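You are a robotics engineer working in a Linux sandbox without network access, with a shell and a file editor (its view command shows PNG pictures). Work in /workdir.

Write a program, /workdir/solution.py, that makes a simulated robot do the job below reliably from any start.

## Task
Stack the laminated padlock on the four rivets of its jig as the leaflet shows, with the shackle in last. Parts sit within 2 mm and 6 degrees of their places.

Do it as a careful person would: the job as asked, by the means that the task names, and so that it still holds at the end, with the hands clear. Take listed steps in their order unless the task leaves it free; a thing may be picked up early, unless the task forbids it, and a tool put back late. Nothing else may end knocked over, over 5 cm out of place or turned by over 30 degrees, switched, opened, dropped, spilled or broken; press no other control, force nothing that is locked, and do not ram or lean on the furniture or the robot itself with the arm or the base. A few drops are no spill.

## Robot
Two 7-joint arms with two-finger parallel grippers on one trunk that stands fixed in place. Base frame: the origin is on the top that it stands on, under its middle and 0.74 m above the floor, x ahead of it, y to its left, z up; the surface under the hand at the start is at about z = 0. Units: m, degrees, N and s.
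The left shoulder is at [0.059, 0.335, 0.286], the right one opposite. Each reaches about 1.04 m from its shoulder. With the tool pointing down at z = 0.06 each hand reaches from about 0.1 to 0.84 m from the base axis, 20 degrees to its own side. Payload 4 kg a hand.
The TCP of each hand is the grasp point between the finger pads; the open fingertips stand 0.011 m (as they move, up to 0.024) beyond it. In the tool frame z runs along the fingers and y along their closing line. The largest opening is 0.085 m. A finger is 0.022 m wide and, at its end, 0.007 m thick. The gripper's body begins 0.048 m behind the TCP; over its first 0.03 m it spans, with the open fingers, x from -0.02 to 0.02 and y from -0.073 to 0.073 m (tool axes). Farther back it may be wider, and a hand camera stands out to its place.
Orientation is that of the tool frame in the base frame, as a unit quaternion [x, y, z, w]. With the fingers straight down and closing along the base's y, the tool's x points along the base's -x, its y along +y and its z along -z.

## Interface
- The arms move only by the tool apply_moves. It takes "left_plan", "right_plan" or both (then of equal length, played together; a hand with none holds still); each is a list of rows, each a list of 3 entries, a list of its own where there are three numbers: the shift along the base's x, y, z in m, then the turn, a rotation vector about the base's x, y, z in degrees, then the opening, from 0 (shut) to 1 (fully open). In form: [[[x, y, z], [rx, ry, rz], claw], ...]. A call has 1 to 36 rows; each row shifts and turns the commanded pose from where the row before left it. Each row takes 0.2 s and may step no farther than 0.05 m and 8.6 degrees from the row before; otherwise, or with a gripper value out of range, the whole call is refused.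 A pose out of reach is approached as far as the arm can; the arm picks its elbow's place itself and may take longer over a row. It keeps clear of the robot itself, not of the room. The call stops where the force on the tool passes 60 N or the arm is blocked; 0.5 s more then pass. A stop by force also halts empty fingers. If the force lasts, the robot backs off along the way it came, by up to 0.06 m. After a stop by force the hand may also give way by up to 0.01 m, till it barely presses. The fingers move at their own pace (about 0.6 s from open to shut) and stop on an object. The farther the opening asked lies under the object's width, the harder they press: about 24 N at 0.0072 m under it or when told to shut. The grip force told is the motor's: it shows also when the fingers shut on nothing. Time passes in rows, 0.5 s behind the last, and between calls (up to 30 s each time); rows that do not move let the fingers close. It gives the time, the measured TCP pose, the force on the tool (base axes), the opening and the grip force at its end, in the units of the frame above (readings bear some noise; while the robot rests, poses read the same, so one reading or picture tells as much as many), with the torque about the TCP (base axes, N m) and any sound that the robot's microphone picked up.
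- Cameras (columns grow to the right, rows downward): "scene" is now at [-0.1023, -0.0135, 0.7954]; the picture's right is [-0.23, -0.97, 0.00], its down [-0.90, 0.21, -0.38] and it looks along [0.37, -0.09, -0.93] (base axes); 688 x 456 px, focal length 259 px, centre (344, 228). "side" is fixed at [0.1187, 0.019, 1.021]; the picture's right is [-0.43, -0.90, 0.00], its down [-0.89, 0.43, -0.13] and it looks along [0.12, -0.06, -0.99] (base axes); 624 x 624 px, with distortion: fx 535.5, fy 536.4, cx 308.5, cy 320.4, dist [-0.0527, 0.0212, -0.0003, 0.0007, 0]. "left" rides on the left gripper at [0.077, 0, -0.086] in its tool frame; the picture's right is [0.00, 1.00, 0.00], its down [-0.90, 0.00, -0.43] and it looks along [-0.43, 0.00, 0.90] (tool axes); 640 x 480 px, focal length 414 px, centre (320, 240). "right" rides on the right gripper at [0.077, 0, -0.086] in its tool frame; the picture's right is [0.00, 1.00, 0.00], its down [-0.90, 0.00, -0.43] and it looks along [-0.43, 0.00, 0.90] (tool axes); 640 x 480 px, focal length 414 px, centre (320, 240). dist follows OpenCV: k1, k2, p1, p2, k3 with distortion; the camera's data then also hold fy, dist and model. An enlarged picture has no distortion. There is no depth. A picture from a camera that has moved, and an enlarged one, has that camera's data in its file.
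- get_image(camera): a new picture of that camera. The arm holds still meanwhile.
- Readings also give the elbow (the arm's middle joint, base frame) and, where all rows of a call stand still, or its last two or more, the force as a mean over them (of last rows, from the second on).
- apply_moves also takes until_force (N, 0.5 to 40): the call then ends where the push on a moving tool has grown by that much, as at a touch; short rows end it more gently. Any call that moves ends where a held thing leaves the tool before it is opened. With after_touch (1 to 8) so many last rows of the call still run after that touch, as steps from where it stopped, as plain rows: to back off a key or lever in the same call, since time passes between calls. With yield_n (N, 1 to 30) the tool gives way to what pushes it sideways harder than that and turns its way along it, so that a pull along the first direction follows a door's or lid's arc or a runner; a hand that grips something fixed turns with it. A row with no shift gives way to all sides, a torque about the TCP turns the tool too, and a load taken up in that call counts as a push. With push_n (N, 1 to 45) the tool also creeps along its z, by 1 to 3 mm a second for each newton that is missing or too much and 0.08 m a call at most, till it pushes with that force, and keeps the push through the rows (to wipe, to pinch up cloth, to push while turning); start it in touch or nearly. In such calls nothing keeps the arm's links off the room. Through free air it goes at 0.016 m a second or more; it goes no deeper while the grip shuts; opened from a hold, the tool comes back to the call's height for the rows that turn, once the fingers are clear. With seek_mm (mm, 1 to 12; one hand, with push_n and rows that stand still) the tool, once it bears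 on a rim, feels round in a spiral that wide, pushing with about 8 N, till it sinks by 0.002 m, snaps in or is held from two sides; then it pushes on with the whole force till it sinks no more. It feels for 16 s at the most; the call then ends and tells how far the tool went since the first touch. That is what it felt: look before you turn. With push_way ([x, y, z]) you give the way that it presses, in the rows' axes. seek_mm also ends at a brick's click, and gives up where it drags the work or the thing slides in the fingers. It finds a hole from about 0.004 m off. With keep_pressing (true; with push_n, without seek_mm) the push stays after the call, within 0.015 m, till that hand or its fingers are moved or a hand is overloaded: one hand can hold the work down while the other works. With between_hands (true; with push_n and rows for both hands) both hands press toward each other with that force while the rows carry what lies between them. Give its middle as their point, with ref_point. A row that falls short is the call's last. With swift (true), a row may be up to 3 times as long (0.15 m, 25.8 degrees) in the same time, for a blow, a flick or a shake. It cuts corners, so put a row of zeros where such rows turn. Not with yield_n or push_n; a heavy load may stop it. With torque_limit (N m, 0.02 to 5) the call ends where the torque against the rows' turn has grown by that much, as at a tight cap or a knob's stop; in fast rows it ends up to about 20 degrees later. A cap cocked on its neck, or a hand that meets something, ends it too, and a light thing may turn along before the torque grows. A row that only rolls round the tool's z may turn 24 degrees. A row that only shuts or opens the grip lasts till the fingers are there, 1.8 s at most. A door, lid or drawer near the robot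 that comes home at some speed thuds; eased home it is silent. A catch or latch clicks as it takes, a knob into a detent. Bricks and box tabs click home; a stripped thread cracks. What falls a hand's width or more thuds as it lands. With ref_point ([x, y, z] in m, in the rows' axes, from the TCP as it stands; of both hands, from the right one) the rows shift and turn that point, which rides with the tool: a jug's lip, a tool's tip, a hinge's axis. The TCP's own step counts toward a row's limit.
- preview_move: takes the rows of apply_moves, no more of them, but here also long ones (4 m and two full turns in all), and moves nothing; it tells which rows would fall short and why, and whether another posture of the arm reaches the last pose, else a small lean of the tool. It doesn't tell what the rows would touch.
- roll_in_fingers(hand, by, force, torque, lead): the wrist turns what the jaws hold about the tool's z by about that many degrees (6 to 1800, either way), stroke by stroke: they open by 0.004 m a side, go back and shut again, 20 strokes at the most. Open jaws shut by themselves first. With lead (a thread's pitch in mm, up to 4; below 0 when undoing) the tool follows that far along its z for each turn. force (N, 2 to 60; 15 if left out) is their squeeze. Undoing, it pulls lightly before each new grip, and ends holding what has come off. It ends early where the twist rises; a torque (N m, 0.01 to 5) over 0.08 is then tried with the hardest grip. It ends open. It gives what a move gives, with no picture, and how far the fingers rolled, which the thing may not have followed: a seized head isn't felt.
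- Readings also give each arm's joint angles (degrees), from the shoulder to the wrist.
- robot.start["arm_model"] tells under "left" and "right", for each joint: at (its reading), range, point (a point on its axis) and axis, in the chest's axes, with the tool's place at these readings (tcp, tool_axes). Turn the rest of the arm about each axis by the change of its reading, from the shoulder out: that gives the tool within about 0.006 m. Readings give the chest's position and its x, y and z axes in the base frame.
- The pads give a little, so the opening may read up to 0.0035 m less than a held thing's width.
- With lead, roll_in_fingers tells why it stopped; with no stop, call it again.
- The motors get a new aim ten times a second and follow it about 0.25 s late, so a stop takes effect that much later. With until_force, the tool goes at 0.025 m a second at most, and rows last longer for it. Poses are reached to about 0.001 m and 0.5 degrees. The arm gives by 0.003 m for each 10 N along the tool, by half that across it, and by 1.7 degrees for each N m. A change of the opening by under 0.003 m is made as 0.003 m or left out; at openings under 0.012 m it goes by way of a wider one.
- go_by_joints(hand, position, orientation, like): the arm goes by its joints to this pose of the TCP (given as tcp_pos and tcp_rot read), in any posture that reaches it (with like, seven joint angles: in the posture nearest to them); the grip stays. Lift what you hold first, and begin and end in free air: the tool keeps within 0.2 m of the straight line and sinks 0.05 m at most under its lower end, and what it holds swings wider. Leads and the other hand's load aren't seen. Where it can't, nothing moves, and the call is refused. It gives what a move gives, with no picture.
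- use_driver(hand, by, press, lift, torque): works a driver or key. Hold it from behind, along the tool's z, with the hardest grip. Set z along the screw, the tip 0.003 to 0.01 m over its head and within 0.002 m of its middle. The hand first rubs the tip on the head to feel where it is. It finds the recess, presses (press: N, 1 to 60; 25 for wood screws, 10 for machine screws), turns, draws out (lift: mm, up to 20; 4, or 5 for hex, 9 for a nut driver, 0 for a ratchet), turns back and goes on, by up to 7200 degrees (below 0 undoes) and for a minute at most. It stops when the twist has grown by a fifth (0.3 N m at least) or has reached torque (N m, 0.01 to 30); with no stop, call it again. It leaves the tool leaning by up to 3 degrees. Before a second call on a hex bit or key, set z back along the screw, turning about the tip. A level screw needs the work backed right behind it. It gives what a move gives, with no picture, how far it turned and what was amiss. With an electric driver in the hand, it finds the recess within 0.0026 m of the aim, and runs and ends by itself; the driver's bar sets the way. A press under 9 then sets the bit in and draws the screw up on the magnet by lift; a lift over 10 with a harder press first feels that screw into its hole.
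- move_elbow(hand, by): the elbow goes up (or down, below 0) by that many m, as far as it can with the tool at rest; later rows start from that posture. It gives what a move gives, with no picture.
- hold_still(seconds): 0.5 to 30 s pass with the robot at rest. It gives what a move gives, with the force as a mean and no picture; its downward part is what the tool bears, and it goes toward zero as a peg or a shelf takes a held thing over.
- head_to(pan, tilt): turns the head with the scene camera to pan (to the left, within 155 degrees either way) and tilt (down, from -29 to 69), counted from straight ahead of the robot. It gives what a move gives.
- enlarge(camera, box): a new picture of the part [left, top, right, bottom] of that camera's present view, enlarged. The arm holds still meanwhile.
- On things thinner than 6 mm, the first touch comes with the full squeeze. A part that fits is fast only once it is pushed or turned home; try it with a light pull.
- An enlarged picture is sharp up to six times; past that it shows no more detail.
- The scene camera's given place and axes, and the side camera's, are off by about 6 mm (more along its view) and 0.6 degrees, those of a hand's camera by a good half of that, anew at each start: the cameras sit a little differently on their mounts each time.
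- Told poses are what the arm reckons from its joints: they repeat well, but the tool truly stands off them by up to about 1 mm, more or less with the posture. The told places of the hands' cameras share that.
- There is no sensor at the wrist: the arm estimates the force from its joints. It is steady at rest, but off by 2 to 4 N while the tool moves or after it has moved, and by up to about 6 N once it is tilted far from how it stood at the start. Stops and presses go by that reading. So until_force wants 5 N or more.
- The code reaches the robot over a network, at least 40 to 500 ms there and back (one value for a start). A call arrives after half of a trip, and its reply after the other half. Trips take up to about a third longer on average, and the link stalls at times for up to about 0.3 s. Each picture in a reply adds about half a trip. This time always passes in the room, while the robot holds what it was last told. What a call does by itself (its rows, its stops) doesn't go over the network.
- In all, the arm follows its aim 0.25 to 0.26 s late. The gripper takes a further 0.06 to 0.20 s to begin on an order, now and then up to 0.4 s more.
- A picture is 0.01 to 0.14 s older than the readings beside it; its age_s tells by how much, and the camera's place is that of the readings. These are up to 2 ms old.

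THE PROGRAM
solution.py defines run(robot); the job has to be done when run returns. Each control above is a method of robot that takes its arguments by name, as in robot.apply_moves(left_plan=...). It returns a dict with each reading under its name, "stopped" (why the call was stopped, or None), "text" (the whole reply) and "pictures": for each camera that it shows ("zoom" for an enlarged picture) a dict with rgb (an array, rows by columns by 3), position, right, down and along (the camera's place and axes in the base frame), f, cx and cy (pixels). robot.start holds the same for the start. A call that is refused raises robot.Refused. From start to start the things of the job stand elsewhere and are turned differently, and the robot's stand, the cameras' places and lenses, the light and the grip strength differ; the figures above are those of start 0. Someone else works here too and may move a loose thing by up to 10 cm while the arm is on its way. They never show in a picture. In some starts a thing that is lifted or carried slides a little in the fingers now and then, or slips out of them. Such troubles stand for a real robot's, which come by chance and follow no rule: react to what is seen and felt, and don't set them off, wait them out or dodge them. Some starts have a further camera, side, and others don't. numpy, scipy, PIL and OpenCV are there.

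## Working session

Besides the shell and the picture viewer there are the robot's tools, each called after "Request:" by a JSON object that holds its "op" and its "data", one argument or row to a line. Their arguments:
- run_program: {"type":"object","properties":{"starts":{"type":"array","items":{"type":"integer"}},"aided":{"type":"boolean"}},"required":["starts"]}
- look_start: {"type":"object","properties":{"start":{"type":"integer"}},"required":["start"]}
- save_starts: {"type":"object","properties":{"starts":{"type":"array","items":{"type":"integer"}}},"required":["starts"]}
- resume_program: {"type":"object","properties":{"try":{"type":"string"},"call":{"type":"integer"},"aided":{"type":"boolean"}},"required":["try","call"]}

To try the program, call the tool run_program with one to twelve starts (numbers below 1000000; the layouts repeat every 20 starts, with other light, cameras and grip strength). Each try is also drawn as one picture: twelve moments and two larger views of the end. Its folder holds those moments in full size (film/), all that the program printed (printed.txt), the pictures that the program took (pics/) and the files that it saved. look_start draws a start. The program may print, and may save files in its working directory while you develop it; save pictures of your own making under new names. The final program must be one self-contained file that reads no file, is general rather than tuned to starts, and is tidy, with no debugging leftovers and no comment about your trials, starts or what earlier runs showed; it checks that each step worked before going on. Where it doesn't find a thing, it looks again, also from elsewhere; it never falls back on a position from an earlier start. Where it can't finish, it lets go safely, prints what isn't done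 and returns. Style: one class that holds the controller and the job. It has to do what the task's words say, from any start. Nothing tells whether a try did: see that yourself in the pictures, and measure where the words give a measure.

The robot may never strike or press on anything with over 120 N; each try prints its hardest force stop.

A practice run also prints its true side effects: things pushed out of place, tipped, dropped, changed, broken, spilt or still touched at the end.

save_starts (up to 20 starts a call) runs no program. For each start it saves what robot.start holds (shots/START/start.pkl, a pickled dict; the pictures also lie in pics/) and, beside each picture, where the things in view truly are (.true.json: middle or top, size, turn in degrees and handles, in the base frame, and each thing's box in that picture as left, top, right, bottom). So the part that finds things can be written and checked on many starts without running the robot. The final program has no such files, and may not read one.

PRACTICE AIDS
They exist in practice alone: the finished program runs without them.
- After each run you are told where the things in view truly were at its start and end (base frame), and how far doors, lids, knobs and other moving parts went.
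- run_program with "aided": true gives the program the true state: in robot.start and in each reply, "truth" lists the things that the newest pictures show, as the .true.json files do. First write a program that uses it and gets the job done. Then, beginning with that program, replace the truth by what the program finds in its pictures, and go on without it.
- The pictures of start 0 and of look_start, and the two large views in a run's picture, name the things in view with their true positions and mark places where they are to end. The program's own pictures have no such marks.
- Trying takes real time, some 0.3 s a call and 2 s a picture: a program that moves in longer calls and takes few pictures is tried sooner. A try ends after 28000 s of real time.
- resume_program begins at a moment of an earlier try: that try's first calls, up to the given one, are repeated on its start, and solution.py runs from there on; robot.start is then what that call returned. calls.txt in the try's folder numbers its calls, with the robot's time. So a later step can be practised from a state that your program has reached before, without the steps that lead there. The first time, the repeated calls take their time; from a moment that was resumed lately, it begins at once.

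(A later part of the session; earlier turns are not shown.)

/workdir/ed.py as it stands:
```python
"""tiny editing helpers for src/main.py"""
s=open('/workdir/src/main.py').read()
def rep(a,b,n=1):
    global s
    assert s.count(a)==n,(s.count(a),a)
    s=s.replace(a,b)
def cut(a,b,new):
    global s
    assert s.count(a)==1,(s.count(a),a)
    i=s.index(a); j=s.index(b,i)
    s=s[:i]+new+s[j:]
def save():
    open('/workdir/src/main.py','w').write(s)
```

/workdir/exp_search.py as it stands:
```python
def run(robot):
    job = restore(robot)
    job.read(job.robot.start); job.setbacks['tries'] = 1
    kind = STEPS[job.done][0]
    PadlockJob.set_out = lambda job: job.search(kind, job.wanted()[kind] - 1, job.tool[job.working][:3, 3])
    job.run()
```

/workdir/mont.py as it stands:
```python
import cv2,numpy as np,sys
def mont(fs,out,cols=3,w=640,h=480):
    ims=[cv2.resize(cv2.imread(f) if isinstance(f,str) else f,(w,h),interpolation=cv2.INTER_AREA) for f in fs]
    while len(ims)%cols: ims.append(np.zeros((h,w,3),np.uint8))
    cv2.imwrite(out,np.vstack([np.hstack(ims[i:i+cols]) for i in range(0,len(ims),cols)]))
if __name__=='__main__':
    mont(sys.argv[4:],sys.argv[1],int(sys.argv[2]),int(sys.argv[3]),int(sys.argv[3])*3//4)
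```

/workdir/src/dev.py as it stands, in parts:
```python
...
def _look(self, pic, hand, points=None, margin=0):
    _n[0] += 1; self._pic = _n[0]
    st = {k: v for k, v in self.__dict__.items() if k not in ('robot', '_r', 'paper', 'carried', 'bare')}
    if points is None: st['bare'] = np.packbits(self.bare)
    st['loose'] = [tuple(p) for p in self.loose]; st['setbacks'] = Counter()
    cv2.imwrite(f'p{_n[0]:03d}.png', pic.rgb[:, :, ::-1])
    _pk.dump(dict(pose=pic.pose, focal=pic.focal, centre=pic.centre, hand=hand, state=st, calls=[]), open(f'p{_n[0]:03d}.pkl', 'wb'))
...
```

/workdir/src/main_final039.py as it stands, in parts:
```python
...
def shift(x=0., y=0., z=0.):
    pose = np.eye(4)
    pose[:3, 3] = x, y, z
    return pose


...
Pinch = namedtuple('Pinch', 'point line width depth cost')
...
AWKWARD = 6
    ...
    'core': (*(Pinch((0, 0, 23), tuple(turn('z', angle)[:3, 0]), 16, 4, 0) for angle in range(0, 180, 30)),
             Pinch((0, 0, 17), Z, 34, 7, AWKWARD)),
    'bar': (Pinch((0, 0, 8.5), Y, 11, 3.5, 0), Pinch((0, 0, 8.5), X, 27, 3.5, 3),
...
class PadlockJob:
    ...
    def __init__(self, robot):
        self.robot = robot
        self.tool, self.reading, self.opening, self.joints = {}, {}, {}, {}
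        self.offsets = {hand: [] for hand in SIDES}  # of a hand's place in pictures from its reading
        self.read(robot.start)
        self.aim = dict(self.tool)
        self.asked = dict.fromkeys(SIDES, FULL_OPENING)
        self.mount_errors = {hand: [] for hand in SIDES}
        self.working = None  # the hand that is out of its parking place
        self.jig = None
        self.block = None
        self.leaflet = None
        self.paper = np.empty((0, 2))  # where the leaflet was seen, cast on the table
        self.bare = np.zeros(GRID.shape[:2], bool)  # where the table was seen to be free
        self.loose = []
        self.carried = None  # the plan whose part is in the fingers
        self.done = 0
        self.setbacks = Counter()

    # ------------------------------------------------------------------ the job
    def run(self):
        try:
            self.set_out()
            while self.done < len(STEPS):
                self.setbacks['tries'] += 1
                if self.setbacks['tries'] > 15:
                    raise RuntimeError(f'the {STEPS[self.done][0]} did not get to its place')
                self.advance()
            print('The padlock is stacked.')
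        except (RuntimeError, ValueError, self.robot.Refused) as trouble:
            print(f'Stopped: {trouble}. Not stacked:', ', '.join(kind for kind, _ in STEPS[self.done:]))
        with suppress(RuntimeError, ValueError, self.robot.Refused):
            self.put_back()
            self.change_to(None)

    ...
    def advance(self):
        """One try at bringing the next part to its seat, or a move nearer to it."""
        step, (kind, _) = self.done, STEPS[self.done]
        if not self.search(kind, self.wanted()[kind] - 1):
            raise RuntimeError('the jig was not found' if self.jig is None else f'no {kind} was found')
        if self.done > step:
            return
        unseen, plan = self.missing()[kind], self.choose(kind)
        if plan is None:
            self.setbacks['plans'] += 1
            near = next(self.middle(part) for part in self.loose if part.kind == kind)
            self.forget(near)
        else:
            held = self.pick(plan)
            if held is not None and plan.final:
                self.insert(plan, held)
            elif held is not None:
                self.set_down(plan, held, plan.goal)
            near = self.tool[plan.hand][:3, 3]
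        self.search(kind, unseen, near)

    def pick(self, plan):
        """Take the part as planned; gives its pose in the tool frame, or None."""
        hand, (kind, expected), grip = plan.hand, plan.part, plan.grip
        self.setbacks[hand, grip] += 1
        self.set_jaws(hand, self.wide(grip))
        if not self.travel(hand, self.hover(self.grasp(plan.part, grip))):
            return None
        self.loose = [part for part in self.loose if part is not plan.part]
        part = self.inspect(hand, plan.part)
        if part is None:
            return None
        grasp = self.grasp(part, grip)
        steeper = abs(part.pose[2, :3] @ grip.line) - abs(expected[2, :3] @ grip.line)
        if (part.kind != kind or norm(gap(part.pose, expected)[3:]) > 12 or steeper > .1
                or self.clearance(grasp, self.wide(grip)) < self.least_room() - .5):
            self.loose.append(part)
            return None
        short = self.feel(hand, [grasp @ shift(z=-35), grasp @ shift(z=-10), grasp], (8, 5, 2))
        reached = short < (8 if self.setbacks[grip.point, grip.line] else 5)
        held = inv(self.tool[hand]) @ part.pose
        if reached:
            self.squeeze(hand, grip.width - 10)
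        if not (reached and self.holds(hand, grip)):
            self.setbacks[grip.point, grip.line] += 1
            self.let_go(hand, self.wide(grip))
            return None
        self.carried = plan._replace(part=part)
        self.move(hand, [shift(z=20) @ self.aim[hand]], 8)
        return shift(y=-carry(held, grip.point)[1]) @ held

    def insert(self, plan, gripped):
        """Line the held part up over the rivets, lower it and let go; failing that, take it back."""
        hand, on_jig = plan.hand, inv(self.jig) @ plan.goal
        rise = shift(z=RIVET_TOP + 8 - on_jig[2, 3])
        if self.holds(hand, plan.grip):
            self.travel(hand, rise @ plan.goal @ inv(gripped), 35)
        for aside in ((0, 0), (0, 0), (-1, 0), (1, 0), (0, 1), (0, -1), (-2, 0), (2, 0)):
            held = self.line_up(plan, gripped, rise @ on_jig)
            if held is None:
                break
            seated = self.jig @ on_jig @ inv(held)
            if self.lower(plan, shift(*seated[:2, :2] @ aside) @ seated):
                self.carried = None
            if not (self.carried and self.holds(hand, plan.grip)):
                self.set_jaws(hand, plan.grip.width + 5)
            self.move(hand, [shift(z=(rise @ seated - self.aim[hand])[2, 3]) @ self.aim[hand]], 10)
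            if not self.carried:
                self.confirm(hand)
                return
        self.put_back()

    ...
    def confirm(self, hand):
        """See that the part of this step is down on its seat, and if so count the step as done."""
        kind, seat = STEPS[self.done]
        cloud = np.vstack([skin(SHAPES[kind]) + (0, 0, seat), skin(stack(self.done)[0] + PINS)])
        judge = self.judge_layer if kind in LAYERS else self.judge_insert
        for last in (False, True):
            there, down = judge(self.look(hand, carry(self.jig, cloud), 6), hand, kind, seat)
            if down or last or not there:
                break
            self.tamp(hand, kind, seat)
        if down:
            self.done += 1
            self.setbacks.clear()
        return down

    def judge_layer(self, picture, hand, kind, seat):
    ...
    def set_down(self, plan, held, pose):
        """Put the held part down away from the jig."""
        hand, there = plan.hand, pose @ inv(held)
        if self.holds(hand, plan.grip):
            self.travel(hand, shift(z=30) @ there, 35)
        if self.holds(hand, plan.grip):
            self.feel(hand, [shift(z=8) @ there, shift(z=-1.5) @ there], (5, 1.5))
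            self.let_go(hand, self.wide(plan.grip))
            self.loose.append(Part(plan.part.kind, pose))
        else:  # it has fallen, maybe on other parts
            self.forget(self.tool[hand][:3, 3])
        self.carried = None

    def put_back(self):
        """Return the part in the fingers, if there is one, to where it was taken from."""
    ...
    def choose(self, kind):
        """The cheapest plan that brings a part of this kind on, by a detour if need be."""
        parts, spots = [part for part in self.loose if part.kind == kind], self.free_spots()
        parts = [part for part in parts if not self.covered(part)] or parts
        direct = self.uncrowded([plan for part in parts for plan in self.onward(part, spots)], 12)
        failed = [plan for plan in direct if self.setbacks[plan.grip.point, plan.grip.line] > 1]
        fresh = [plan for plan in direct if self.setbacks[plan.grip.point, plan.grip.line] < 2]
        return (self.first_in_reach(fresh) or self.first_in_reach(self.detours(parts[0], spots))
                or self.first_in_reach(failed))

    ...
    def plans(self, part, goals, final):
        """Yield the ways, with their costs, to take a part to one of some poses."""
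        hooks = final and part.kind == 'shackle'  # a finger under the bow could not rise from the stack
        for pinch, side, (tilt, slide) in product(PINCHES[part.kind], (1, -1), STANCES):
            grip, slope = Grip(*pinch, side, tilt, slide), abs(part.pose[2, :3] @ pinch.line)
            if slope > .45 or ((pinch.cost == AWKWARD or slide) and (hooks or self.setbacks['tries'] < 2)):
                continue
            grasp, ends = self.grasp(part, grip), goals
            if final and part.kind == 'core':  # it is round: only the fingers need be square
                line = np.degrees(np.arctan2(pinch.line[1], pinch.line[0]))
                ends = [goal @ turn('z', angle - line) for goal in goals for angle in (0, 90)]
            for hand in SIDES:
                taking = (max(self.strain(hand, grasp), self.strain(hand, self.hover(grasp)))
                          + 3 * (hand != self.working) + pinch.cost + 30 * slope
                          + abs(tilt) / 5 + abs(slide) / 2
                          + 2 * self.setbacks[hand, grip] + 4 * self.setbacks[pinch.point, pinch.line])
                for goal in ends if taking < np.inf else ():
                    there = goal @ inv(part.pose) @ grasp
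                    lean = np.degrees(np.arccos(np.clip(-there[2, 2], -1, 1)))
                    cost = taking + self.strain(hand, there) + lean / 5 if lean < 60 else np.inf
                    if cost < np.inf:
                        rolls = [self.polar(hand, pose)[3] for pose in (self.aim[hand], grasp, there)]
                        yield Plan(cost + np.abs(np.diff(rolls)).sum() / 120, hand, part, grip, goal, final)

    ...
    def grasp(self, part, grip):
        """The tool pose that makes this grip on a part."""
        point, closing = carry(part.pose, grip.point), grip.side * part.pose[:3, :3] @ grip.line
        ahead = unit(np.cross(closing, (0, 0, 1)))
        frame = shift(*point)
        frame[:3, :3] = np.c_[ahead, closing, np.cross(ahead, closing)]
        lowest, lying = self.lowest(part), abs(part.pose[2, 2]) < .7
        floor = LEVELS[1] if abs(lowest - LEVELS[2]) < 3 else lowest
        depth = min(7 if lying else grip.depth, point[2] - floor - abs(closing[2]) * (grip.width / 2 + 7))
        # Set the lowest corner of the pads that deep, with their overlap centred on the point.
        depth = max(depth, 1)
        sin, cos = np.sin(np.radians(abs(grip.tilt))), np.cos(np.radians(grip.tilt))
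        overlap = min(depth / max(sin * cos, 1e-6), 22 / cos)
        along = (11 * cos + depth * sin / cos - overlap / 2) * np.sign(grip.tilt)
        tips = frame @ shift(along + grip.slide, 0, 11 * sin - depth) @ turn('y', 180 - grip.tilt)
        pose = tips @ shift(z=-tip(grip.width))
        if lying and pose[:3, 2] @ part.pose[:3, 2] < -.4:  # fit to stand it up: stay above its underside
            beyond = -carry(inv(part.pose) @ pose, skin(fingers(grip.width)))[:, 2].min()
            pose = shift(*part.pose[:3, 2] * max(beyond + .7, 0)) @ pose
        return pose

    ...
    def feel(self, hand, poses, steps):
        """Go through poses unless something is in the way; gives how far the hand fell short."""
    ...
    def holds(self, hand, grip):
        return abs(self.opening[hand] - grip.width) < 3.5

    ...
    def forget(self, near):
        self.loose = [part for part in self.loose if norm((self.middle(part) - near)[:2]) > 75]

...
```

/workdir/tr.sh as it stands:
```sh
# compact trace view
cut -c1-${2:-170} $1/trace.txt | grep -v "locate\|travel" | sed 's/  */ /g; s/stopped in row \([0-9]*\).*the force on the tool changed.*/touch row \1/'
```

```bash
cd /workdir && sh tr.sh runs/040_start213 150 | head -32; python3 resume.py runs/034_start219 46 exp_search.py
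```

```text
 ELBOW right [-5.7, 32.7, -42.7, 94.6, -1.6, 71.8, 116.4] [0.282, -0.359, 0.6422] > [7.9, 27.7, -20.7, 95.3, -12.6, 73.1, 127.8] [0.2519, -0.3091
 recognise p2 core 0.72 [346.1 -9.6 7.9 -16.5 -0. 90.4]
 scan right (None,) [ 390.4 -109. 219.2] missing {} leaflet [414.8 -20.9 0. -4.5 -63. -0. ] mount [[-0.45, 0.93, -5.74, 0.51, -0.3, -0.27], [
 plan core [346.1 -9.6 7.9] right (0, 0, 17) [ 0 0 -1] w34 t0 s6 cost 39.4 final False yaw -17>-62 ok True
 recognise p3 core 0.88 [346.1 -8.9 7.8 -16.4 0. 89.9]
 move right t=260.3 ok [ 0.8 -0.4 -0.6 0.1 -0.1 0.2] F [1.8, -0.2, 1.2] w 44.8 
 squeeze t=261.8 w 34.0 force 31.4
 pick [ 6.9 17. 16. -179.8 -0.1 -90.1] w 34.0 jig [284.9 -29.9 -0.6 90.2 0. 0. ]
 move right t=269.5 ok [ 0.3 0.2 2.1 0.2 -0.3 -0.2] F [2.3, 0.3, 3.8] w 34.0 
 move right t=270.4 ok [ 0.3 0.3 2. 0.2 -0.3 -0. ] F [1.8, -0.8, 6.8] w 34.0 
 set_down None
ADD core 16 False t=273.9 cpu=7
 plan core [200.4 -40.9 7.9] left (0, 0, 23) [1. 0. 0.] w16 t-53 s0 cost 30.3 final False yaw 208>225 ok False
 plan core [200.4 -40.9 7.9] left (0, 0, 23) [1. 0. 0.] w16 t-53 s0 cost 30.3 final False yaw 208>225 ok False
 plan core [200.4 -40.9 7.9] left (0, 0, 23) [1. 0. 0.] w16 t-53 s0 cost 30.4 final False yaw 208>180 ok False
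 plan core [200.4 -40.9 7.9] left (0, 0, 23) [1. 0. 0.] w16 t-53 s0 cost 30.8 final False yaw 208>135 ok False
 plan core [200.4 -40.9 7.9] left (0, 0, 23) [1. 0. 0.] w16 t-53 s0 cost 31.3 final False yaw 208>270 ok False
 plan core [200.4 -40.9 7.9] left (0, 0, 23) [1. 0. 0.] w16 t-53 s0 cost 33.2 final False yaw 208>-45 ok False
 plan core [200.4 -40.9 7.9] left (0, 0, 23) [1. 0. 0.] w16 t-58 s0 cost 33.7 final False yaw 208>225 ok False
 plan core [200.4 -40.9 7.9] left (0, 0, 23) [1. 0. 0.] w16 t-58 s0 cost 33.7 final False yaw 208>225 ok False
 plan core [200.4 -40.9 7.9] left (0, 0, 23) [1. 0. 0.] w16 t-58 s0 cost 33.7 final False yaw 208>225 ok False
 plan core [200.4 -40.9 7.9] left (0, 0, 23) [1. 0. 0.] w16 t-53 s0 cost 33.8 final False yaw 208>270 ok False
 plan core [200.4 -40.9 7.9] left (0, 0, 23) [1. 0. 0.] w16 t-58 s0 cost 33.8 final False yaw 208>180 ok False
 plan core [200.4 -40.9 7.9] left (0, 0, 23) [1. 0. 0.] w16 t-58 s0 cost 34.2 final False yaw 208>135 ok False
 plan core [200.4 -40.9 7.9] left (0, 0, 23) [1. 0. 0.] w16 t-58 s0 cost 34.5 final False yaw 208>270 ok False
 plan core [200.4 -40.9 7.9] left (0, 0, 23) [1. 0. 0.] w16 t-58 s0 cost 34.6 final False yaw 208>270 ok False
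 plan core [200.4 -40.9 7.9] left (0, 0, 23) [1. 0. 0.] w16 t-58 s0 cost 34.8 final False yaw 208>270 ok False
 plan core [200.4 -40.9 7.9] left (0, 0, 23) [1. 0. 0.] w16 t-53 s0 cost 35.4 final False yaw 208>90 ok False
 plan core [200.4 -40.9 7.9] left (0, 0, 23) [1. 0. 0.] w16 t-58 s0 cost 35.7 final False yaw 208>-45 ok False
 plan core [200.4 -40.9 7.9] left (0, 0, 23) [1. 0. 0.] w16 t-53 s0 cost 36.5 final False yaw 208>45 ok False
 plan core [200.4 -40.9 7.9] left (0, 0, 23) [1. 0. 0.] w16 t-58 s0 cost 39.2 final False yaw 208>90 ok False
 plan core [200.4 -40.9 7.9] left (0, 0, 23) [1. 0. 0.] w16 t-58 s0 cost 39.8 final False yaw 208>45 ok False
129 252.1 s get_image
```

Request:
{"op": "resume_program", "data": {
  "try": "runs/034_start219",
  "call": 129,
  "aided": true
}}

```text
start 219: the program ran to its end; ended at 708 s after 184 calls; force stops 0; side effects: none; picture: runs/041_start219/film.png
truly, at the start (base frame, m): blue bumper middle [0.182, -0.19, 0.021], turned -96.0 degrees; silver body plate middle [0.182, 0.12, 0.019], turned -92.0 degrees; silver body plate middle [0.329, 0.209, 0.019], turned -92.0 degrees; silver body plate middle [0.188, 0.308, 0.019], turned -92.0 degrees; silver body plate middle [0.254, 0.118, 0.019], turned -92.0 degrees; silver body plate middle [0.257, 0.212, 0.019], turned -92.0 degrees; black window plate middle [0.326, 0.115, 0.019], turned -92.0 degrees; black window plate middle [0.26, 0.306, 0.019], turned -92.0 degrees; black window plate middle [0.254, -0.197, 0.019], turned -96.0 degrees; gold top plate middle [0.185, 0.214, 0.019], turned -92.0 degrees; gold top plate middle [0.332, 0.303, 0.019], turned -92.0 degrees; brass lock core middle [0.34, -0.358, 0.008], turned -8.0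 degrees; red locking bar middle [0.245, -0.285, 0.015], turned -96.0 degrees; loose shackle middle [0.322, -0.24, 0.045], turned -96.0 degrees; laminated padlock leaflet middle [0.52, -0.035, 0.133], turned -92.0 degrees; rivet jig middle [0.285, -0.03, 0.034], turned -90.0 degrees
truly, at the end (base frame, m): blue bumper middle [0.286, -0.03, 0.02], turned -90.0 degrees; silver body plate middle [0.286, -0.03, 0.041], turned -90.0 degrees; silver body plate middle [0.286, -0.03, 0.033], turned -90.0 degrees; silver body plate middle [0.286, -0.03, 0.037], turned -90.0 degrees; silver body plate middle [0.286, -0.03, 0.029], turned -90.0 degrees; silver body plate middle [0.286, -0.03, 0.025], turned -90.0 degrees; black window plate middle [0.326, 0.115, 0.019], turned -92.0 degrees; black window plate middle [0.26, 0.306, 0.019], turned -92.0 degrees; black window plate middle [0.259, -0.197, 0.019], turned -96.0 degrees; gold top plate middle [0.185, 0.214, 0.019], turned -92.0 degrees; gold top plate middle [0.332, 0.303, 0.019], turned -92.0 degrees; brass lock core middle [0.132, -0.076, 0.008], turned 43.0 degrees; red locking bar middle [0.249, -0.284, 0.015], turned -96.0 degrees; loose shackle middle [0.326, -0.241, 0.045], turned -96.0 degrees; padlock parts board middle [0.254, -0.234, 0.012], turned -96.0 degrees; plate board middle [0.257, 0.212, 0.009], turned -92.0 degrees
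retry core 16; retry core 16; retry core 16; retry core 16; LOST core after 44.3s, moved [-10.3  15.1   4.2], to jig [ -90.3 -164.6   48. ]
retry core 16; retry core 16; LOST core after 1.1s, moved [-0.3  0.9 11.7], to jig [ -87.5 -167.    55. ]
retry core 16; retry core 16; retry core 16; LOST core after 1.1s, moved [0.1 3.4 6.3], to jig [ -80.9 -170.3   49.5]
retry core 16; LOST core after 32.7s, moved [-13.8   8.2   5.4], to jig [ -94.8 -165.5   48.6]
retry core 16; retry core 16; retry core 16; retry core 16; Stopped: the core did not get to its place. Not stacked: core, window plate, bar, window plate, window plate, top plate, top plate, shackle
```

```bash
cd /workdir && cp src/main.py solution.py; sh tr.sh runs/041_start219 150 | grep -v "ok False\|ELBOW\|scan " | head -120
```

```text
 recognise p2 window plate 0.90 [ 253.5 -197.2 17. 84.2 -0. 0. ]
 recognise p3 core 0.89 [ 179.6 -180.3 20.6 38. -14. 92.1]
 plan core [ 179.6 -180.3 20.6] right (0, 0, 23) [-0.9 0.5 0. ] w16 t37 s0 cost 36.3 final False yaw -231>-75 ok True
 recognise p4 core 0.77 [ 179.7 -181. 17.1 38.9 0. 89.9]
 pick None w 27.3 jig [285.3 -29.8 -0.9 90.3 0. 0. ]
ADD core 16 False t=272.1 cpu=3
 plan core [ 179.7 -181. 17.1] left (0, 0, 23) [-1. -0. -0.] w16 t0 s0 cost 28.5 final False yaw 129>84 ok True
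 recognise p5 core 0.86 [ 179.2 -181. 16.9 39. 0. 90. ]
 move left t=297.2 SHORT [-1.3 0.7 5.9 0.1 -0. -0.1] F [-0.8, 0.4, 1.2] w 27.3 touch row 15
 move left t=298.7 SHORT [-1.2 0.1 5.9 0. -0. -0.1] F [-0.3, 0.3, 0.2] w 27.3 touch row 4
 pick None w 27.3 jig [285.3 -29.8 -0.9 90.3 0. 0. ]
 recognise p7 core 0.82 [ 181.1 -178.6 16.9 39.1 -0. 90.3]
ADD core 16 False t=307.4 cpu=9
 plan core [ 181.1 -178.6 16.9] left (0, 0, 17) [ 0 0 -1] w34 t0 s0 cost 33.8 final False yaw 39>-6 ok True
 recognise p8 core 0.83 [ 180.8 -178.5 16.9 39.1 0. 89.9]
 move left t=325.6 SHORT [ 0.2 -0.4 4.9 0.3 -0.1 -0.3] F [-1.3, 1.8, 1.5] w 45.1 touch row 15
 move left t=327.2 SHORT [ 0.4 -0.6 4.9 0.3 -0.1 0.3] F [-1.3, 1.1, 1.4] w 45.1 touch row 3
 squeeze t=329.9 w 27.6 force 17.2
 pick None w 44.8 jig [285.3 -29.8 -0.9 90.3 0. 0. ]
 recognise p10 core 0.84 [ 181.8 -182.6 16.9 41.1 0. 89.9]
ADD core 16 False t=337.5 cpu=16
 plan core [ 181.8 -182.6 16.9] right (0, 0, 23) [-1. -0. -0.] w16 t37 s0 cost 32.1 final False yaw -229>-225 ok True
 recognise p11 core 0.76 [ 182.6 -183. 16.9 41.1 -0. 90. ]
 move right t=355.5 SHORT [ 2.8 -3.3 5.5 -0.2 0.3 -0. ] F [1.2, 0.4, 0.4] w 27.3 touch row 15
 move right t=356.9 SHORT [ 2.6 -2.9 5.5 -0.1 0.2 -0.1] F [0.5, -0.1, 0.0] w 27.3 touch row 3
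 squeeze t=358.6 w 6.3 force 1.1
 pick None w 27.6 jig [285.3 -29.8 -0.9 90.3 0. 0. ]
 recognise p13 core 0.76 [ 178.1 -177.8 16.9 48.3 0. 90.3]
ADD core 16 False t=371.1 cpu=17
 plan core [ 178.1 -177.8 16.9] left (0, 0, 23) [1. 0. 0.] w16 t0 s0 cost 46.5 final False yaw -42>93 ok True
 recognise p14 core 0.80 [ 177.3 -176.8 17. 48.2 -0. 90.2]
 move left t=398.9 SHORT [ 0.3 0.2 5.7 -0.3 0.4 -0. ] F [-1.8, 1.5, 1.2] w 27.3 touch row 17
 move left t=400.4 SHORT [ 0.3 -0.6 5.8 -0.4 0. -0.1] F [-1.0, 1.2, 3.0] w 27.3 touch row 3
 move left t=402.9 SHORT [ 0.3 -1.7 6.7 0.1 -0.4 0.1] F [-0.8, 0.7, 1.2] w 10.9 stopped in row 3 (left hand): the held thing left the tool; the 
LOST core after 44.3s, moved [-10.3 15.1 4.2], to jig [ -90.3 -164.6 48. ]
 squeeze t=402.9 w 10.9 force 0.1
 pick None w 27.6 jig [285.3 -29.8 -0.9 90.3 0. 0. ]
 recognise p16 core 0.84 [ 177.1 -178.7 16.9 48.9 0. 90.3]
ADD core 16 False t=411.0 cpu=24
 plan core [ 177.1 -178.7 16.9] left (0, 0, 17) [0 0 1] w34 t0 s0 cost 48.7 final False yaw 229>184 ok True
 recognise p17 core 0.90 [ 177.5 -178.1 17.1 49. -0. 89.7]
 move left t=433.5 SHORT [-0.1 -0.3 4.8 -0.1 -0. -0. ] F [-1.4, -0.2, 2.1] w 45.5 touch row 17
 move left t=435.2 SHORT [ 0.3 -0.5 4.8 -0.1 -0. -0.2] F [-1.0, -0.5, 1.9] w 45.5 touch row 3
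 squeeze t=437.0 w 27.6 force 17.3
 pick None w 44.8 jig [285.3 -29.8 -0.9 90.3 0. 0. ]
 recognise p19 core 0.87 [ 180.4 -181. 16.8 50.1 0. 89.9]
ADD core 16 False t=452.6 cpu=30
 plan core [ 180.4 -181. 16.8] left (0, 0, 23) [-1. -0. -0.] w16 t0 s0 cost 51.4 final False yaw 140>95 ok True
 recognise p20 core 0.86 [ 181.2 -181.5 16.9 49.8 -0. 90. ]
 move left t=474.1 SHORT [-0.3 -0.8 5.8 0.1 0.1 0.3] F [-1.1, 0.7, 1.4] w 27.3 touch row 17
 move left t=475.7 SHORT [-0.4 -0.9 5.6 -0.3 0.2 -0.2] F [-1.2, 0.6, 0.9] w 27.3 touch row 3
 squeeze t=477.4 w 14.0 force 23.1
 move left t=478.5 SHORT [-0.4 0.7 -7.2 0. 0. 0. ] F [-2.7, -0.1, 0.3] w 6.6 stopped in row 3 (left hand): the held thing left the tool; the 
LOST core after 1.1s, moved [-0.3 0.9 11.7], to jig [ -87.5 -167. 55. ]
 pick [-23.3 0.1 23.3 -90.2 0.4 -90. ] w 6.6 jig [285.3 -29.8 -0.9 90.3 0. 0. ]
 set_down None
 recognise p22 window plate 0.82 [ 257.5 -195. 17. 83.4 0. -0. ]
 recognise p23 core 0.83 [ 180.1 -181.5 16.9 49.6 0. 90.2]
ADD core 16 False t=485.9 cpu=37
 plan core [ 180.1 -181.5 16.9] left (0, 0, 23) [-1. -0. -0.] w16 t0 s-6 cost 52.3 final False yaw 140>95 ok True
 recognise p24 core 0.86 [ 180.7 -181.9 16.9 49.5 -0. 89.9]
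 move left t=506.2 SHORT [-0.5 -0.4 5.8 -0. -0.1 -0.2] F [-1.8, 1.0, 1.7] w 27.3 touch row 17
 move left t=507.7 SHORT [-0.4 -0.6 5.5 -0.2 0.4 0.2] F [-1.6, 0.1, 1.4] w 27.3 touch row 3
 squeeze t=509.4 w 5.6 force 7.4
 pick None w 26.9 jig [285.3 -29.8 -0.9 90.3 0. 0. ]
 recognise p26 core 0.81 [ 178.8 -182.6 7.9 49.4 0. 90.2]
ADD core 16 False t=520.5 cpu=43
 plan core [ 178.8 -182.6 7.9] left (0, 0, 17) [ 0 0 -1] w34 t0 s0 cost 57.2 final False yaw 49>4 ok True
 recognise p27 core 0.87 [ 179. -182.8 16.9 49.6 0. 89.8]
 move left t=537.1 SHORT [ 0.2 -0.2 5. 0.1 0.1 0.1] F [-1.3, -0.8, 2.3] w 45.1 touch row 16
 move left t=538.7 SHORT [ 0.3 -0.4 5. 0.1 0.1 0.1] F [-1.0, -1.1, 2.2] w 45.1 touch row 3
 squeeze t=540.6 w 27.6 force 17.5
 pick None w 44.8 jig [285.3 -29.8 -0.9 90.3 0. 0. ]
 recognise p29 core 0.85 [ 182.9 -185.4 7.9 51.2 0. 89.8]
ADD core 16 False t=548.5 cpu=50
 plan core [ 182.9 -185.4 7.9] left (0, 0, 23) [-1. -0. -0.] w16 t10 s0 cost 60.4 final False yaw 141>96 ok True
 recognise p30 core 0.87 [ 183.6 -185.1 16.9 51.1 0. 89.9]
 move left t=568.0 ok [ 0.3 -1.3 4. -0.6 0.2 -0.1] F [-1.8, 0.4, 7.3] w 27.3 
 move left t=569.1 ok [-0.2 -1.7 3.7 -0.7 0.2 -0.1] F [-1.8, -0.2, 8.8] w 27.3 
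 squeeze t=570.9 w 13.3 force 36.9
 move left t=572.0 SHORT [ 0.2 2.9 -11.5 0.6 -0.3 -0.1] F [-1.2, 0.0, 1.1] w 5.9 stopped in row 3 (left hand): the held thing left the tool;
LOST core after 1.1s, moved [0.1 3.4 6.3], to jig [ -80.9 -170.3 49.5]
 pick [-23.1 0.1 27.2 -90.2 0.6 -99.9] w 5.9 jig [285.3 -29.8 -0.9 90.3 0. 0. ]
 set_down None
 recognise p32 window plate 0.82 [ 257.9 -195.5 17. 83.6 0. -0. ]
 recognise p33 core 0.82 [ 177.8 -179.7 16.9 42.2 -0. 90.4]
ADD core 16 False t=579.3 cpu=57
 plan core [ 177.8 -179.7 16.9] left (0, 0, 23) [-1. -0. -0.] w16 t0 s6 cost 60.9 final False yaw 132>87 ok True
 recognise p34 core 0.86 [ 178.4 -180.2 16.9 42.2 -0. 90.1]
 move left t=599.6 SHORT [-0.1 -0.5 5.8 0. 0.1 0.2] F [-1.7, 1.4, 1.9] w 27.3 touch row 16
 move left t=601.1 SHORT [-0.3 -0.4 5.8 -0. 0. -0.1] F [-1.7, 1.1, 1.5] w 27.3 touch row 3
 move left t=603.6 SHORT [ 1.1 -2.1 7.3 -0.1 0. -0. ] F [-1.7, 0.9, 1.6] w 10.9 stopped in row 3 (left hand): the held thing left the tool; the 
LOST core after 32.7s, moved [-13.8 8.2 5.4], to jig [ -94.8 -165.5 48.6]
 squeeze t=603.6 w 10.9 force 0.1
 pick None w 26.9 jig [285.3 -29.8 -0.9 90.3 0. 0. ]
 recognise p36 core 0.85 [ 178.9 -179.9 16.8 43.2 0. 89.9]
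ADD core 16 False t=613.7 cpu=64
 plan core [ 178.9 -179.9 16.8] left (0, 0, 17) [ 0 0 -1] w34 t-10 s0 cost 65.6 final False yaw 43>-2 ok True
 recognise p37 core 0.84 [ 179.2 -179.7 16.9 43. 0. 89.9]
 move left t=631.0 SHORT [ 0.6 0.1 4.8 0.3 0.3 -0.1] F [-1.7, 0.9, 1.4] w 45.5 touch row 17
 move left t=632.5 SHORT [ 0.7 0.2 5. -0.1 0.2 -0.2] F [-1.3, 1.0, 1.0] w 45.1 touch row 3
 squeeze t=634.3 w 27.6 force 17.0
 pick None w 45.5 jig [285.3 -29.8 -0.9 90.3 0. 0. ]
 recognise p39 core 0.86 [ 184.1 -180.8 16.9 42.1 -0. 89.9]
ADD core 16 False t=641.8 cpu=71
 plan core [ 184.1 -180.8 16.9] left (0, 0, 23) [-1. -0. -0.] w16 t0 s0 cost 69.2 final False yaw 132>87 ok True
 recognise p40 core 0.86 [ 184.7 -181.2 16.9 42.1 -0. 90. ]
 move left t=660.6 SHORT [-0.5 -0.3 5.6 -0.1 0. -0.1] F [-1.8, 1.1, 1.8] w 26.9 touch row 15
 move left t=662.1 SHORT [-0.5 -0.4 5.6 -0.1 0. -0.1] F [-2.4, 0.7, 1.3] w 26.9 touch row 3
 squeeze t=663.6 w 15.0 force 30.5
 pick [-23. 0. 23.3 -90.1 0.1 -90. ] w 15.0 jig [285.3 -29.8 -0.9 90.3 0. 0. ]
 move left t=671.5 SHORT [-0.5 0.3 2.5 0.1 -0. 0.4] F [-0.8, 0.3, 1.7] w 15.0 touch row 12
 move left t=672.6 ok [-0.1 0.1 2.5 0. 0.1 -0.3] F [-2.9, 0.3, 6.1] w 15.0 
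 set_down None
ADD core 16 False t=676.4 cpu=76
 plan core [190.9 22. 7.9] left (0, 0, 23) [-1. -0. -0.] w16 t0 s-6 cost 67.4 final False yaw 87>132 ok True
 recognise p41 core 0.87 [191.9 22.5 7.7 -3.2 0. 90. ]
 move left t=688.2 ok [ 0.1 -0.1 -1.3 0. 0.2 0.1] F [-2.0, -0.4, 1.5] w 26.9 
 squeeze t=689.8 w 16.1 force 30.9
 pick [-29.1 -0. 16.4 -89.9 0.2 -90. ] w 16.1 jig [285.3 -29.8 -0.9 90.3 0. 0. ]
```

```bash
cd /workdir && python3 mont.py /tmp/m.png 6 320 $(ls runs/041_start219/p0*.png | head -36)
```

```text
(no output)
```

View /tmp/m.png

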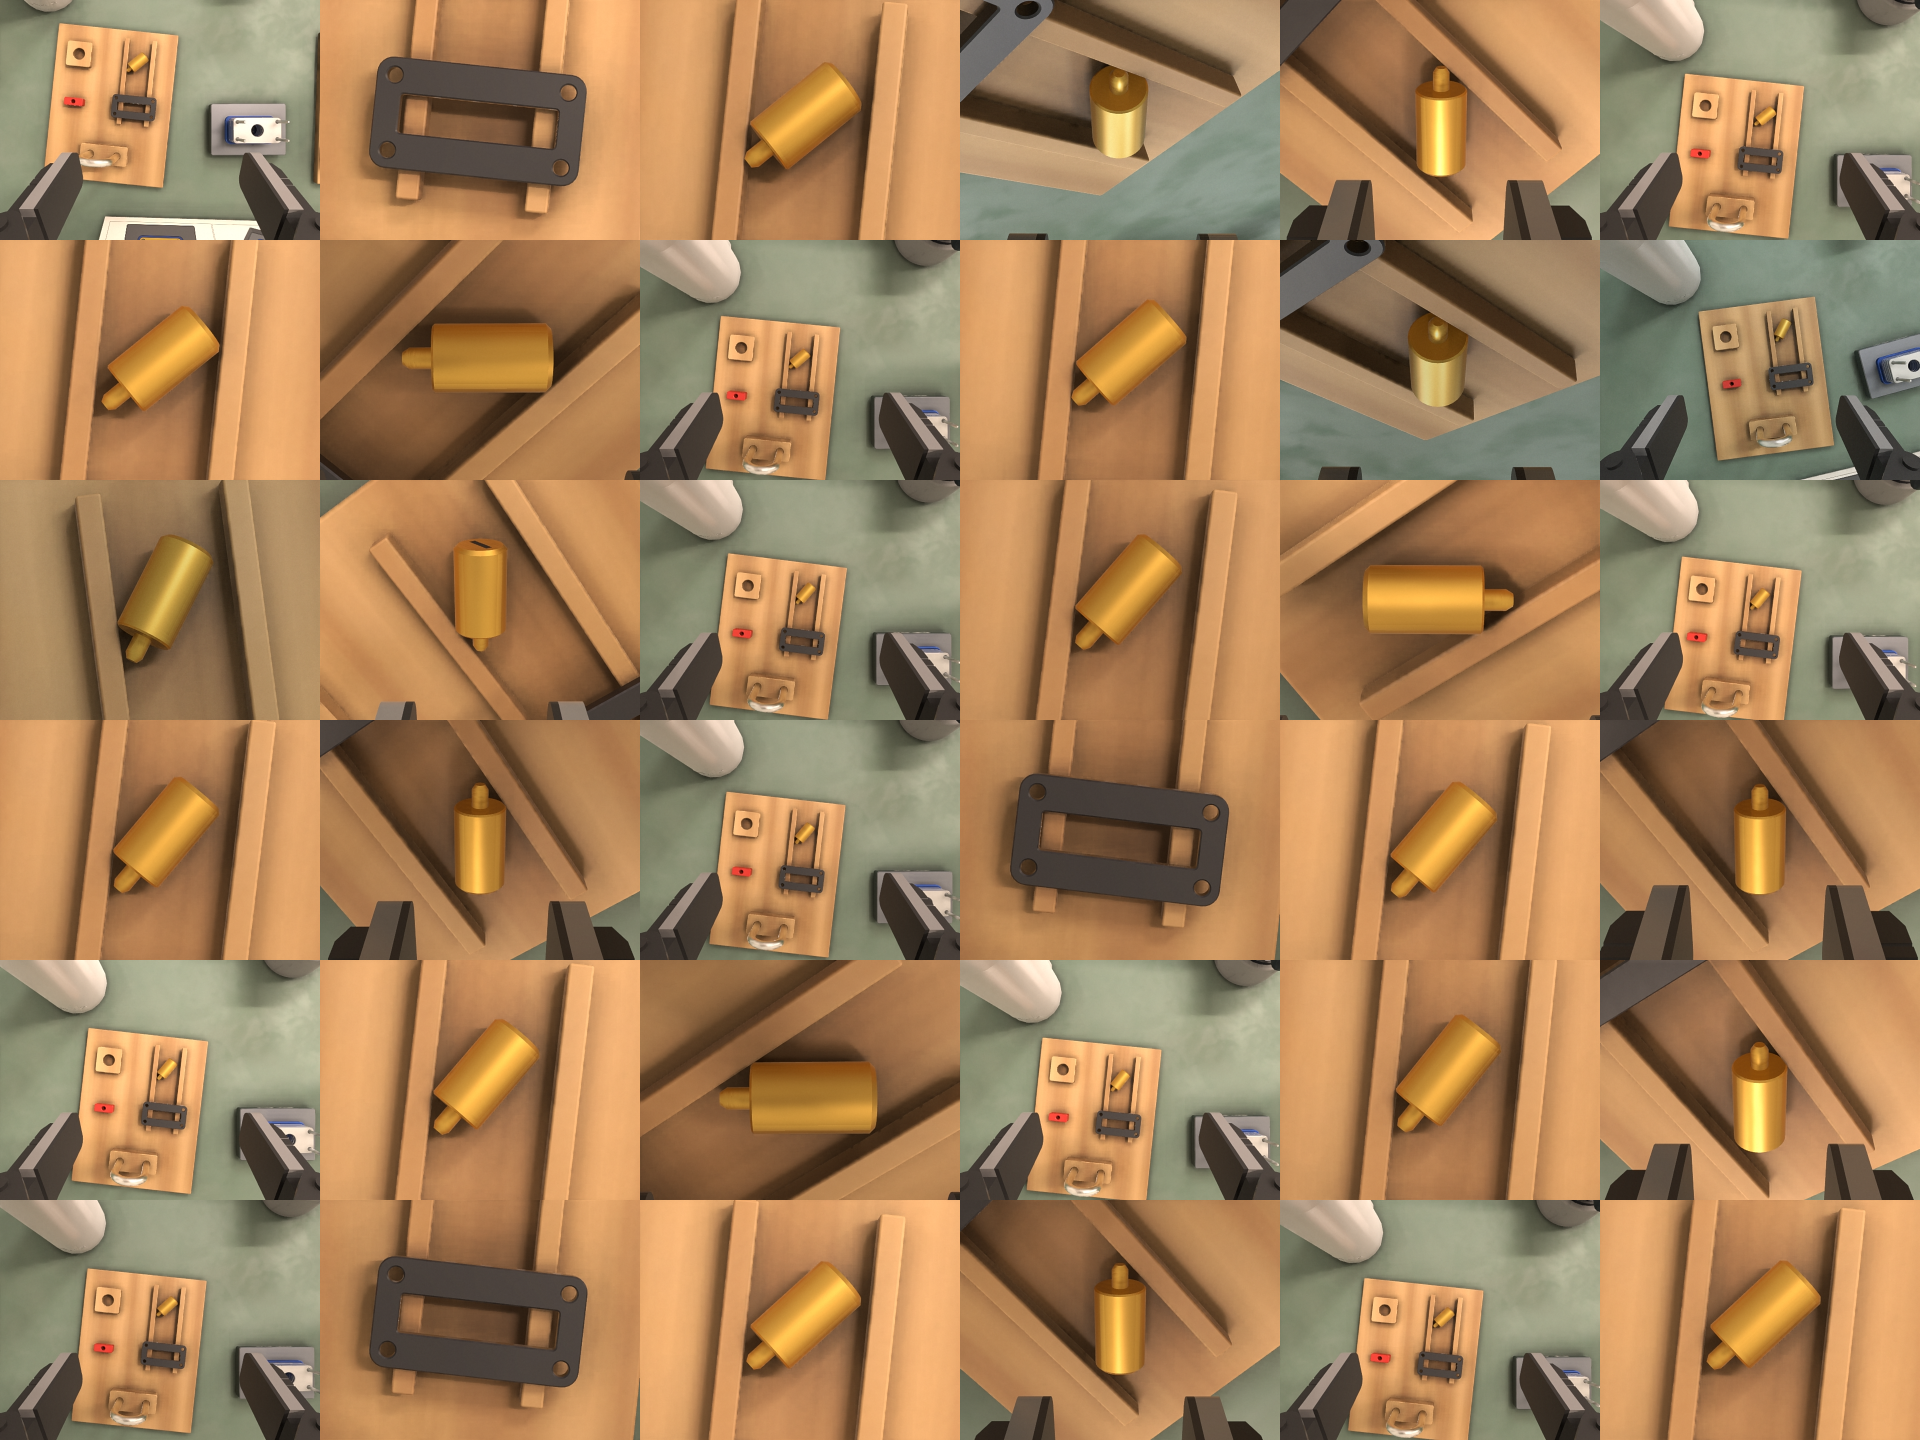

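```bash
cd /workdir && for d in runs/0[0-3]*; do if [ -f $d/trace.txt ] && ! grep -q injected $d/trace.txt; then grep -H "^LOST" $d/trace.txt | sed 's/runs.//; s/.trace.txt:LOST//; s/  */ /g' | cut -c1-110; fi; done; sh tr.sh runs/041_start219 150 | grep -v "ok False\|ELBOW\|scan " | tail -12; python3 resume.py runs/034_start210 93 exp_search.py
```

```text
018_start4 bar after 3.5s, moved [ 34.6 143.6 106.2], to jig [ -0.9 -108.6 145.4]
018_start5 core after 4.5s, moved [-55.8 258.9 101.5], to jig [ 63.1 -74.2 145.9]
018_start9 bumper after 2.6s, moved [ 6.8 10.3 112.6], to jig [ -94.7 -168.5 145.4]
018_start9 top plate after 2.9s, moved [ -0.2 -13.3 111.3], to jig [ 45.1 349.1 146.1]
019_start17 window plate after 3.4s, moved [-19.7 -77.6 114.1], to jig [ 10.8 34.2 144.1]
019_start17 window plate after 2.6s, moved [ -0.8 -0.9 108.5], to jig [ 21.9 70.8 143.9]
019_start18 top plate after 2.7s, moved [ 8.8 -18.3 112.8], to jig [-95.5 214.9 144.4]
019_start18 top plate after 3.3s, moved [ 60.1 -124.7 110.8], to jig [-47.1 97.4 144.9]
023_start21 body plate after 3.5s, moved [ 5.3 -38.2 114. ], to jig [ 40.2 209.5 144.7]
023_start21 body plate after 1.7s, moved [-0.3 -0.7 19.5], to jig [-36.6 249.7 52. ]
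025_start110 window plate after 1.5s, moved [-0.6 -0.2 19.6], to jig [-29.8 329.6 51.3]
025_start114 body plate after 1.2s, moved [ 0.1 -0.2 20.7], to jig [ 42.5 205.4 51.4]
028_start302 core after 3.3s, moved [101.6 -5.3 99.7], to jig [ -1.3 0.5 144.2]
028_start306 window plate after 3.2s, moved [ 8.5 -21.2 112.4], to jig [-52.3 336.6 144.8]
028_start306 shackle after 3.3s, moved [-4. 36.7 83.6], to jig [ 44.3 -198.5 145.4]
029_start305 body plate after 2.9s, moved [ 17. -51. 113.], to jig [-18.7 195.6 145.6]
033_start415 top plate after 4.2s, moved [ -11.5 -230.2 112.9], to jig [ 36.6 101.9 144.1]
033_start419 window plate after 1.4s, moved [-0.6 0.3 19.4], to jig [ 39.2 145.2 51.4]
033_start419 window plate after 3.2s, moved [ -8.5 -53.8 114. ], to jig [ 29.8 90.9 145.9]
033_start419 top plate after 1.4s, moved [ 0.4 0.4 20.1], to jig [-100. 243. 51.3]
 move left t=672.6 ok [-0.1 0.1 2.5 0. 0.1 -0.3] F [-2.9, 0.3, 6.1] w 15.0 
 set_down None
ADD core 16 False t=676.4 cpu=76
 plan core [190.9 22. 7.9] left (0, 0, 23) [-1. -0. -0.] w16 t0 s-6 cost 67.4 final False yaw 87>132 ok True
 recognise p41 core 0.87 [191.9 22.5 7.7 -3.2 0. 90. ]
 move left t=688.2 ok [ 0.1 -0.1 -1.3 0. 0.2 0.1] F [-2.0, -0.4, 1.5] w 26.9 
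 squeeze t=689.8 w 16.1 force 30.9
 pick [-29.1 -0. 16.4 -89.9 0.2 -90. ] w 16.1 jig [285.3 -29.8 -0.9 90.3 0. 0. ]
 move left t=697.6 ok [-0.2 -1.3 1.7 0.1 -0.1 -0.2] F [-1.4, 0.3, 4.5] w 16.1 
 move left t=698.6 ok [-0. -1.1 1.7 -0. 0.1 0.2] F [-2.7, 0.1, 4.9] w 16.1 
 set_down None
ADD core 16 False t=701.9 cpu=81
328 695.2 s get_image
```

Request:
{"op": "resume_program", "data": {
  "try": "runs/034_start210",
  "call": 328,
  "aided": true
}}

```text
start 210: the program ran to its end; ended at 809 s after 49 calls; force stops 0; side effects: none; picture: runs/042_start210/film.png
truly, at the start (base frame, m): blue bumper middle [0.192, -0.188, 0.021], turned -94.0 degrees; silver body plate middle [0.193, 0.111, 0.019], turned -88.0 degrees; silver body plate middle [0.334, 0.21, 0.019], turned -88.0 degrees; silver body plate middle [0.187, 0.299, 0.019], turned -88.0 degrees; silver body plate middle [0.265, 0.114, 0.019], turned -88.0 degrees; silver body plate middle [0.262, 0.208, 0.019], turned -88.0 degrees; black window plate middle [0.337, 0.116, 0.019], turned -88.0 degrees; black window plate middle [0.259, 0.302, 0.019], turned -88.0 degrees; black window plate middle [0.264, -0.193, 0.019], turned -94.0 degrees; gold top plate middle [0.19, 0.205, 0.019], turned -88.0 degrees; gold top plate middle [0.33, 0.304, 0.019], turned -88.0 degrees; brass lock core middle [0.221, -0.444, 0.017], turned 10.0 degrees; red locking bar middle [0.221, -0.286, 0.015], turned -116.0 degrees; loose shackle middle [0.333, -0.234, 0.045], turned -94.0 degrees; laminated padlock leaflet middle [0.509, -0.08, 0.133], turned -88.0 degrees; plate board middle [0.262, 0.208, 0.009], turned -88.0 degrees
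truly, at the end (base frame, m): blue bumper middle [0.286, -0.03, 0.02], turned -90.0 degrees; silver body plate middle [0.285, -0.03, 0.025], turned -90.0 degrees; silver body plate middle [0.286, -0.03, 0.029], turned -90.0 degrees; silver body plate middle [0.285, -0.03, 0.033], turned -90.0 degrees; silver body plate middle [0.286, -0.03, 0.037], turned -90.0 degrees; silver body plate middle [0.285, -0.03, 0.041], turned -90.0 degrees; black window plate middle [0.285, -0.03, 0.045], turned -90.0 degrees; black window plate middle [0.285, -0.03, 0.053], turned -90.0 degrees; black window plate middle [0.285, -0.03, 0.049], turned -90.0 degrees; gold top plate middle [0.285, -0.03, 0.057], turned -90.0 degrees; gold top plate middle [0.286, -0.03, 0.061], turned -90.0 degrees; brass lock core middle [0.285, -0.03, 0.033], turned 146.0 degrees; red locking bar middle [0.285, -0.03, 0.049], turned -90.0 degrees; loose shackle middle [0.286, -0.03, 0.079], turned -90.0 degrees; padlock parts board middle [0.265, -0.233, 0.012], turned -92.0 degrees; plate board middle [0.262, 0.209, 0.009], turned -88.0 degrees
retry shackle 43; The padlock is stacked.
```

```bash
cd /workdir && cat > /tmp/e.py <<'E'
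import sys; sys.path.insert(0,'/workdir')
from ed import *
rep("""             Pinch((0, 0, 17), Z, 34, 7, AWKWARD)),""","""             Pinch((0, 0, 13.5), Z, 27, -3.2, AWKWARD)),  # by its ends, over the stub""")
rep("""        depth = min(7 if lying else grip.depth, point[2] - floor - abs(closing[2]) * (grip.width / 2 + 7))
        # Set the lowest corner of the pads that deep, with their overlap centred on the point.
        depth = max(depth, 1)
""","""        room = max(point[2] - floor - abs(closing[2]) * (grip.width / 2 + 7), 1)
        depth = min(7 if lying and grip.depth > 0 else grip.depth, room)
        # Set the lowest corner of the pads that deep, with their overlap centred on the point.
""")
rep("overlap = min(depth / max(sin * cos, 1e-6), 22 / cos)","overlap = np.clip(depth / max(sin * cos, 1e-6), 0, 22 / cos)")
rep("""        self.setbacks = Counter()
""","""        self.setbacks = Counter()  # of the present step
        self.misses = Counter()  # of the pinches that failed where its part now lies
""")
rep("""            elif held is not None:
                self.set_down(plan, held, plan.goal)
""","""            elif held is not None and self.set_down(plan, held, plan.goal):
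                self.misses.clear()
""")
rep("short < (8 if self.setbacks[grip.point, grip.line] else 5)","short < (8 if self.misses[grip.point, grip.line] else 5)")
rep("            self.setbacks[grip.point, grip.line] += 1","            self.misses[grip.point, grip.line] += 1")
rep("""            self.setbacks.clear()
""","""            self.setbacks.clear()
            self.misses.clear()
""")
rep('''        """Put the held part down away from the jig."""''','''        """Put the held part down away from the jig; tells whether it got there."""''')
rep("""        if self.holds(hand, plan.grip):
            self.feel(hand, [shift(z=8)""","""        arrived = self.holds(hand, plan.grip)
        if arrived:
            self.feel(hand, [shift(z=8)""")
rep("""            self.forget(self.tool[hand][:3, 3])
        self.carried = None
""","""            self.forget(self.tool[hand][:3, 3])
        self.carried = None
        return arrived
""")
rep("if self.setbacks[plan.grip.point, plan.grip.line] > 1]","if self.misses[plan.grip.point, plan.grip.line] > 1]")
rep("if self.setbacks[plan.grip.point, plan.grip.line] < 2]","if self.misses[plan.grip.point, plan.grip.line] < 2]")
rep("4 * self.setbacks[pinch.point, pinch.line]","4 * self.misses[pinch.point, pinch.line]")
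rep("self.setbacks['tries'] > 15","self.setbacks['tries'] > 20")
save()
E
python3 /tmp/e.py && sed -i "s/st\['setbacks'\] = Counter()/st['setbacks'] = Counter(); st['misses'] = Counter()/" src/dev.py && diff src/main_final039.py src/main.py; python3 resume.py runs/034_start219 46 exp_search.py
```

```text
266c266
<              Pinch((0, 0, 17), Z, 34, 7, AWKWARD)),
---
>              Pinch((0, 0, 13.5), Z, 27, -3.2, AWKWARD)),  # by its ends, over the stub
382c382,383
<         self.setbacks = Counter()
---
>         self.setbacks = Counter()  # of the present step
>         self.misses = Counter()  # of the pinches that failed where its part now lies
391c392
<                 if self.setbacks['tries'] > 15:
---
>                 if self.setbacks['tries'] > 20:
426,427c427,428
<             elif held is not None:
<                 self.set_down(plan, held, plan.goal)
---
>             elif held is not None and self.set_down(plan, held, plan.goal):
>                 self.misses.clear()
449c450
<         reached = short < (8 if self.setbacks[grip.point, grip.line] else 5)
---
>         reached = short < (8 if self.misses[grip.point, grip.line] else 5)
454c455
<             self.setbacks[grip.point, grip.line] += 1
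---
>             self.misses[grip.point, grip.line] += 1
524a526
>             self.misses.clear()
571c573
<         """Put the held part down away from the jig."""
---
>         """Put the held part down away from the jig; tells whether it got there."""
575c577,578
<         if self.holds(hand, plan.grip):
---
>         arrived = self.holds(hand, plan.grip)
>         if arrived:
581a585
>         return arrived
609,610c613,614
<         failed = [plan for plan in direct if self.setbacks[plan.grip.point, plan.grip.line] > 1]
<         fresh = [plan for plan in direct if self.setbacks[plan.grip.point, plan.grip.line] < 2]
---
>         failed = [plan for plan in direct if self.misses[plan.grip.point, plan.grip.line] > 1]
>         fresh = [plan for plan in direct if self.misses[plan.grip.point, plan.grip.line] < 2]
665c669
<                           + 2 * self.setbacks[hand, grip] + 4 * self.setbacks[pinch.point, pinch.line])
---
>                           + 2 * self.setbacks[hand, grip] + 4 * self.misses[pinch.point, pinch.line])
709c713,714
<         depth = min(7 if lying else grip.depth, point[2] - floor - abs(closing[2]) * (grip.width / 2 + 7))
---
>         room = max(point[2] - floor - abs(closing[2]) * (grip.width / 2 + 7), 1)
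>         depth = min(7 if lying and grip.depth > 0 else grip.depth, room)
711d715
<         depth = max(depth, 1)
713c717
<         overlap = min(depth / max(sin * cos, 1e-6), 22 / cos)
---
>         overlap = np.clip(depth / max(sin * cos, 1e-6), 0, 22 / cos)
129 252.1 s get_image
```

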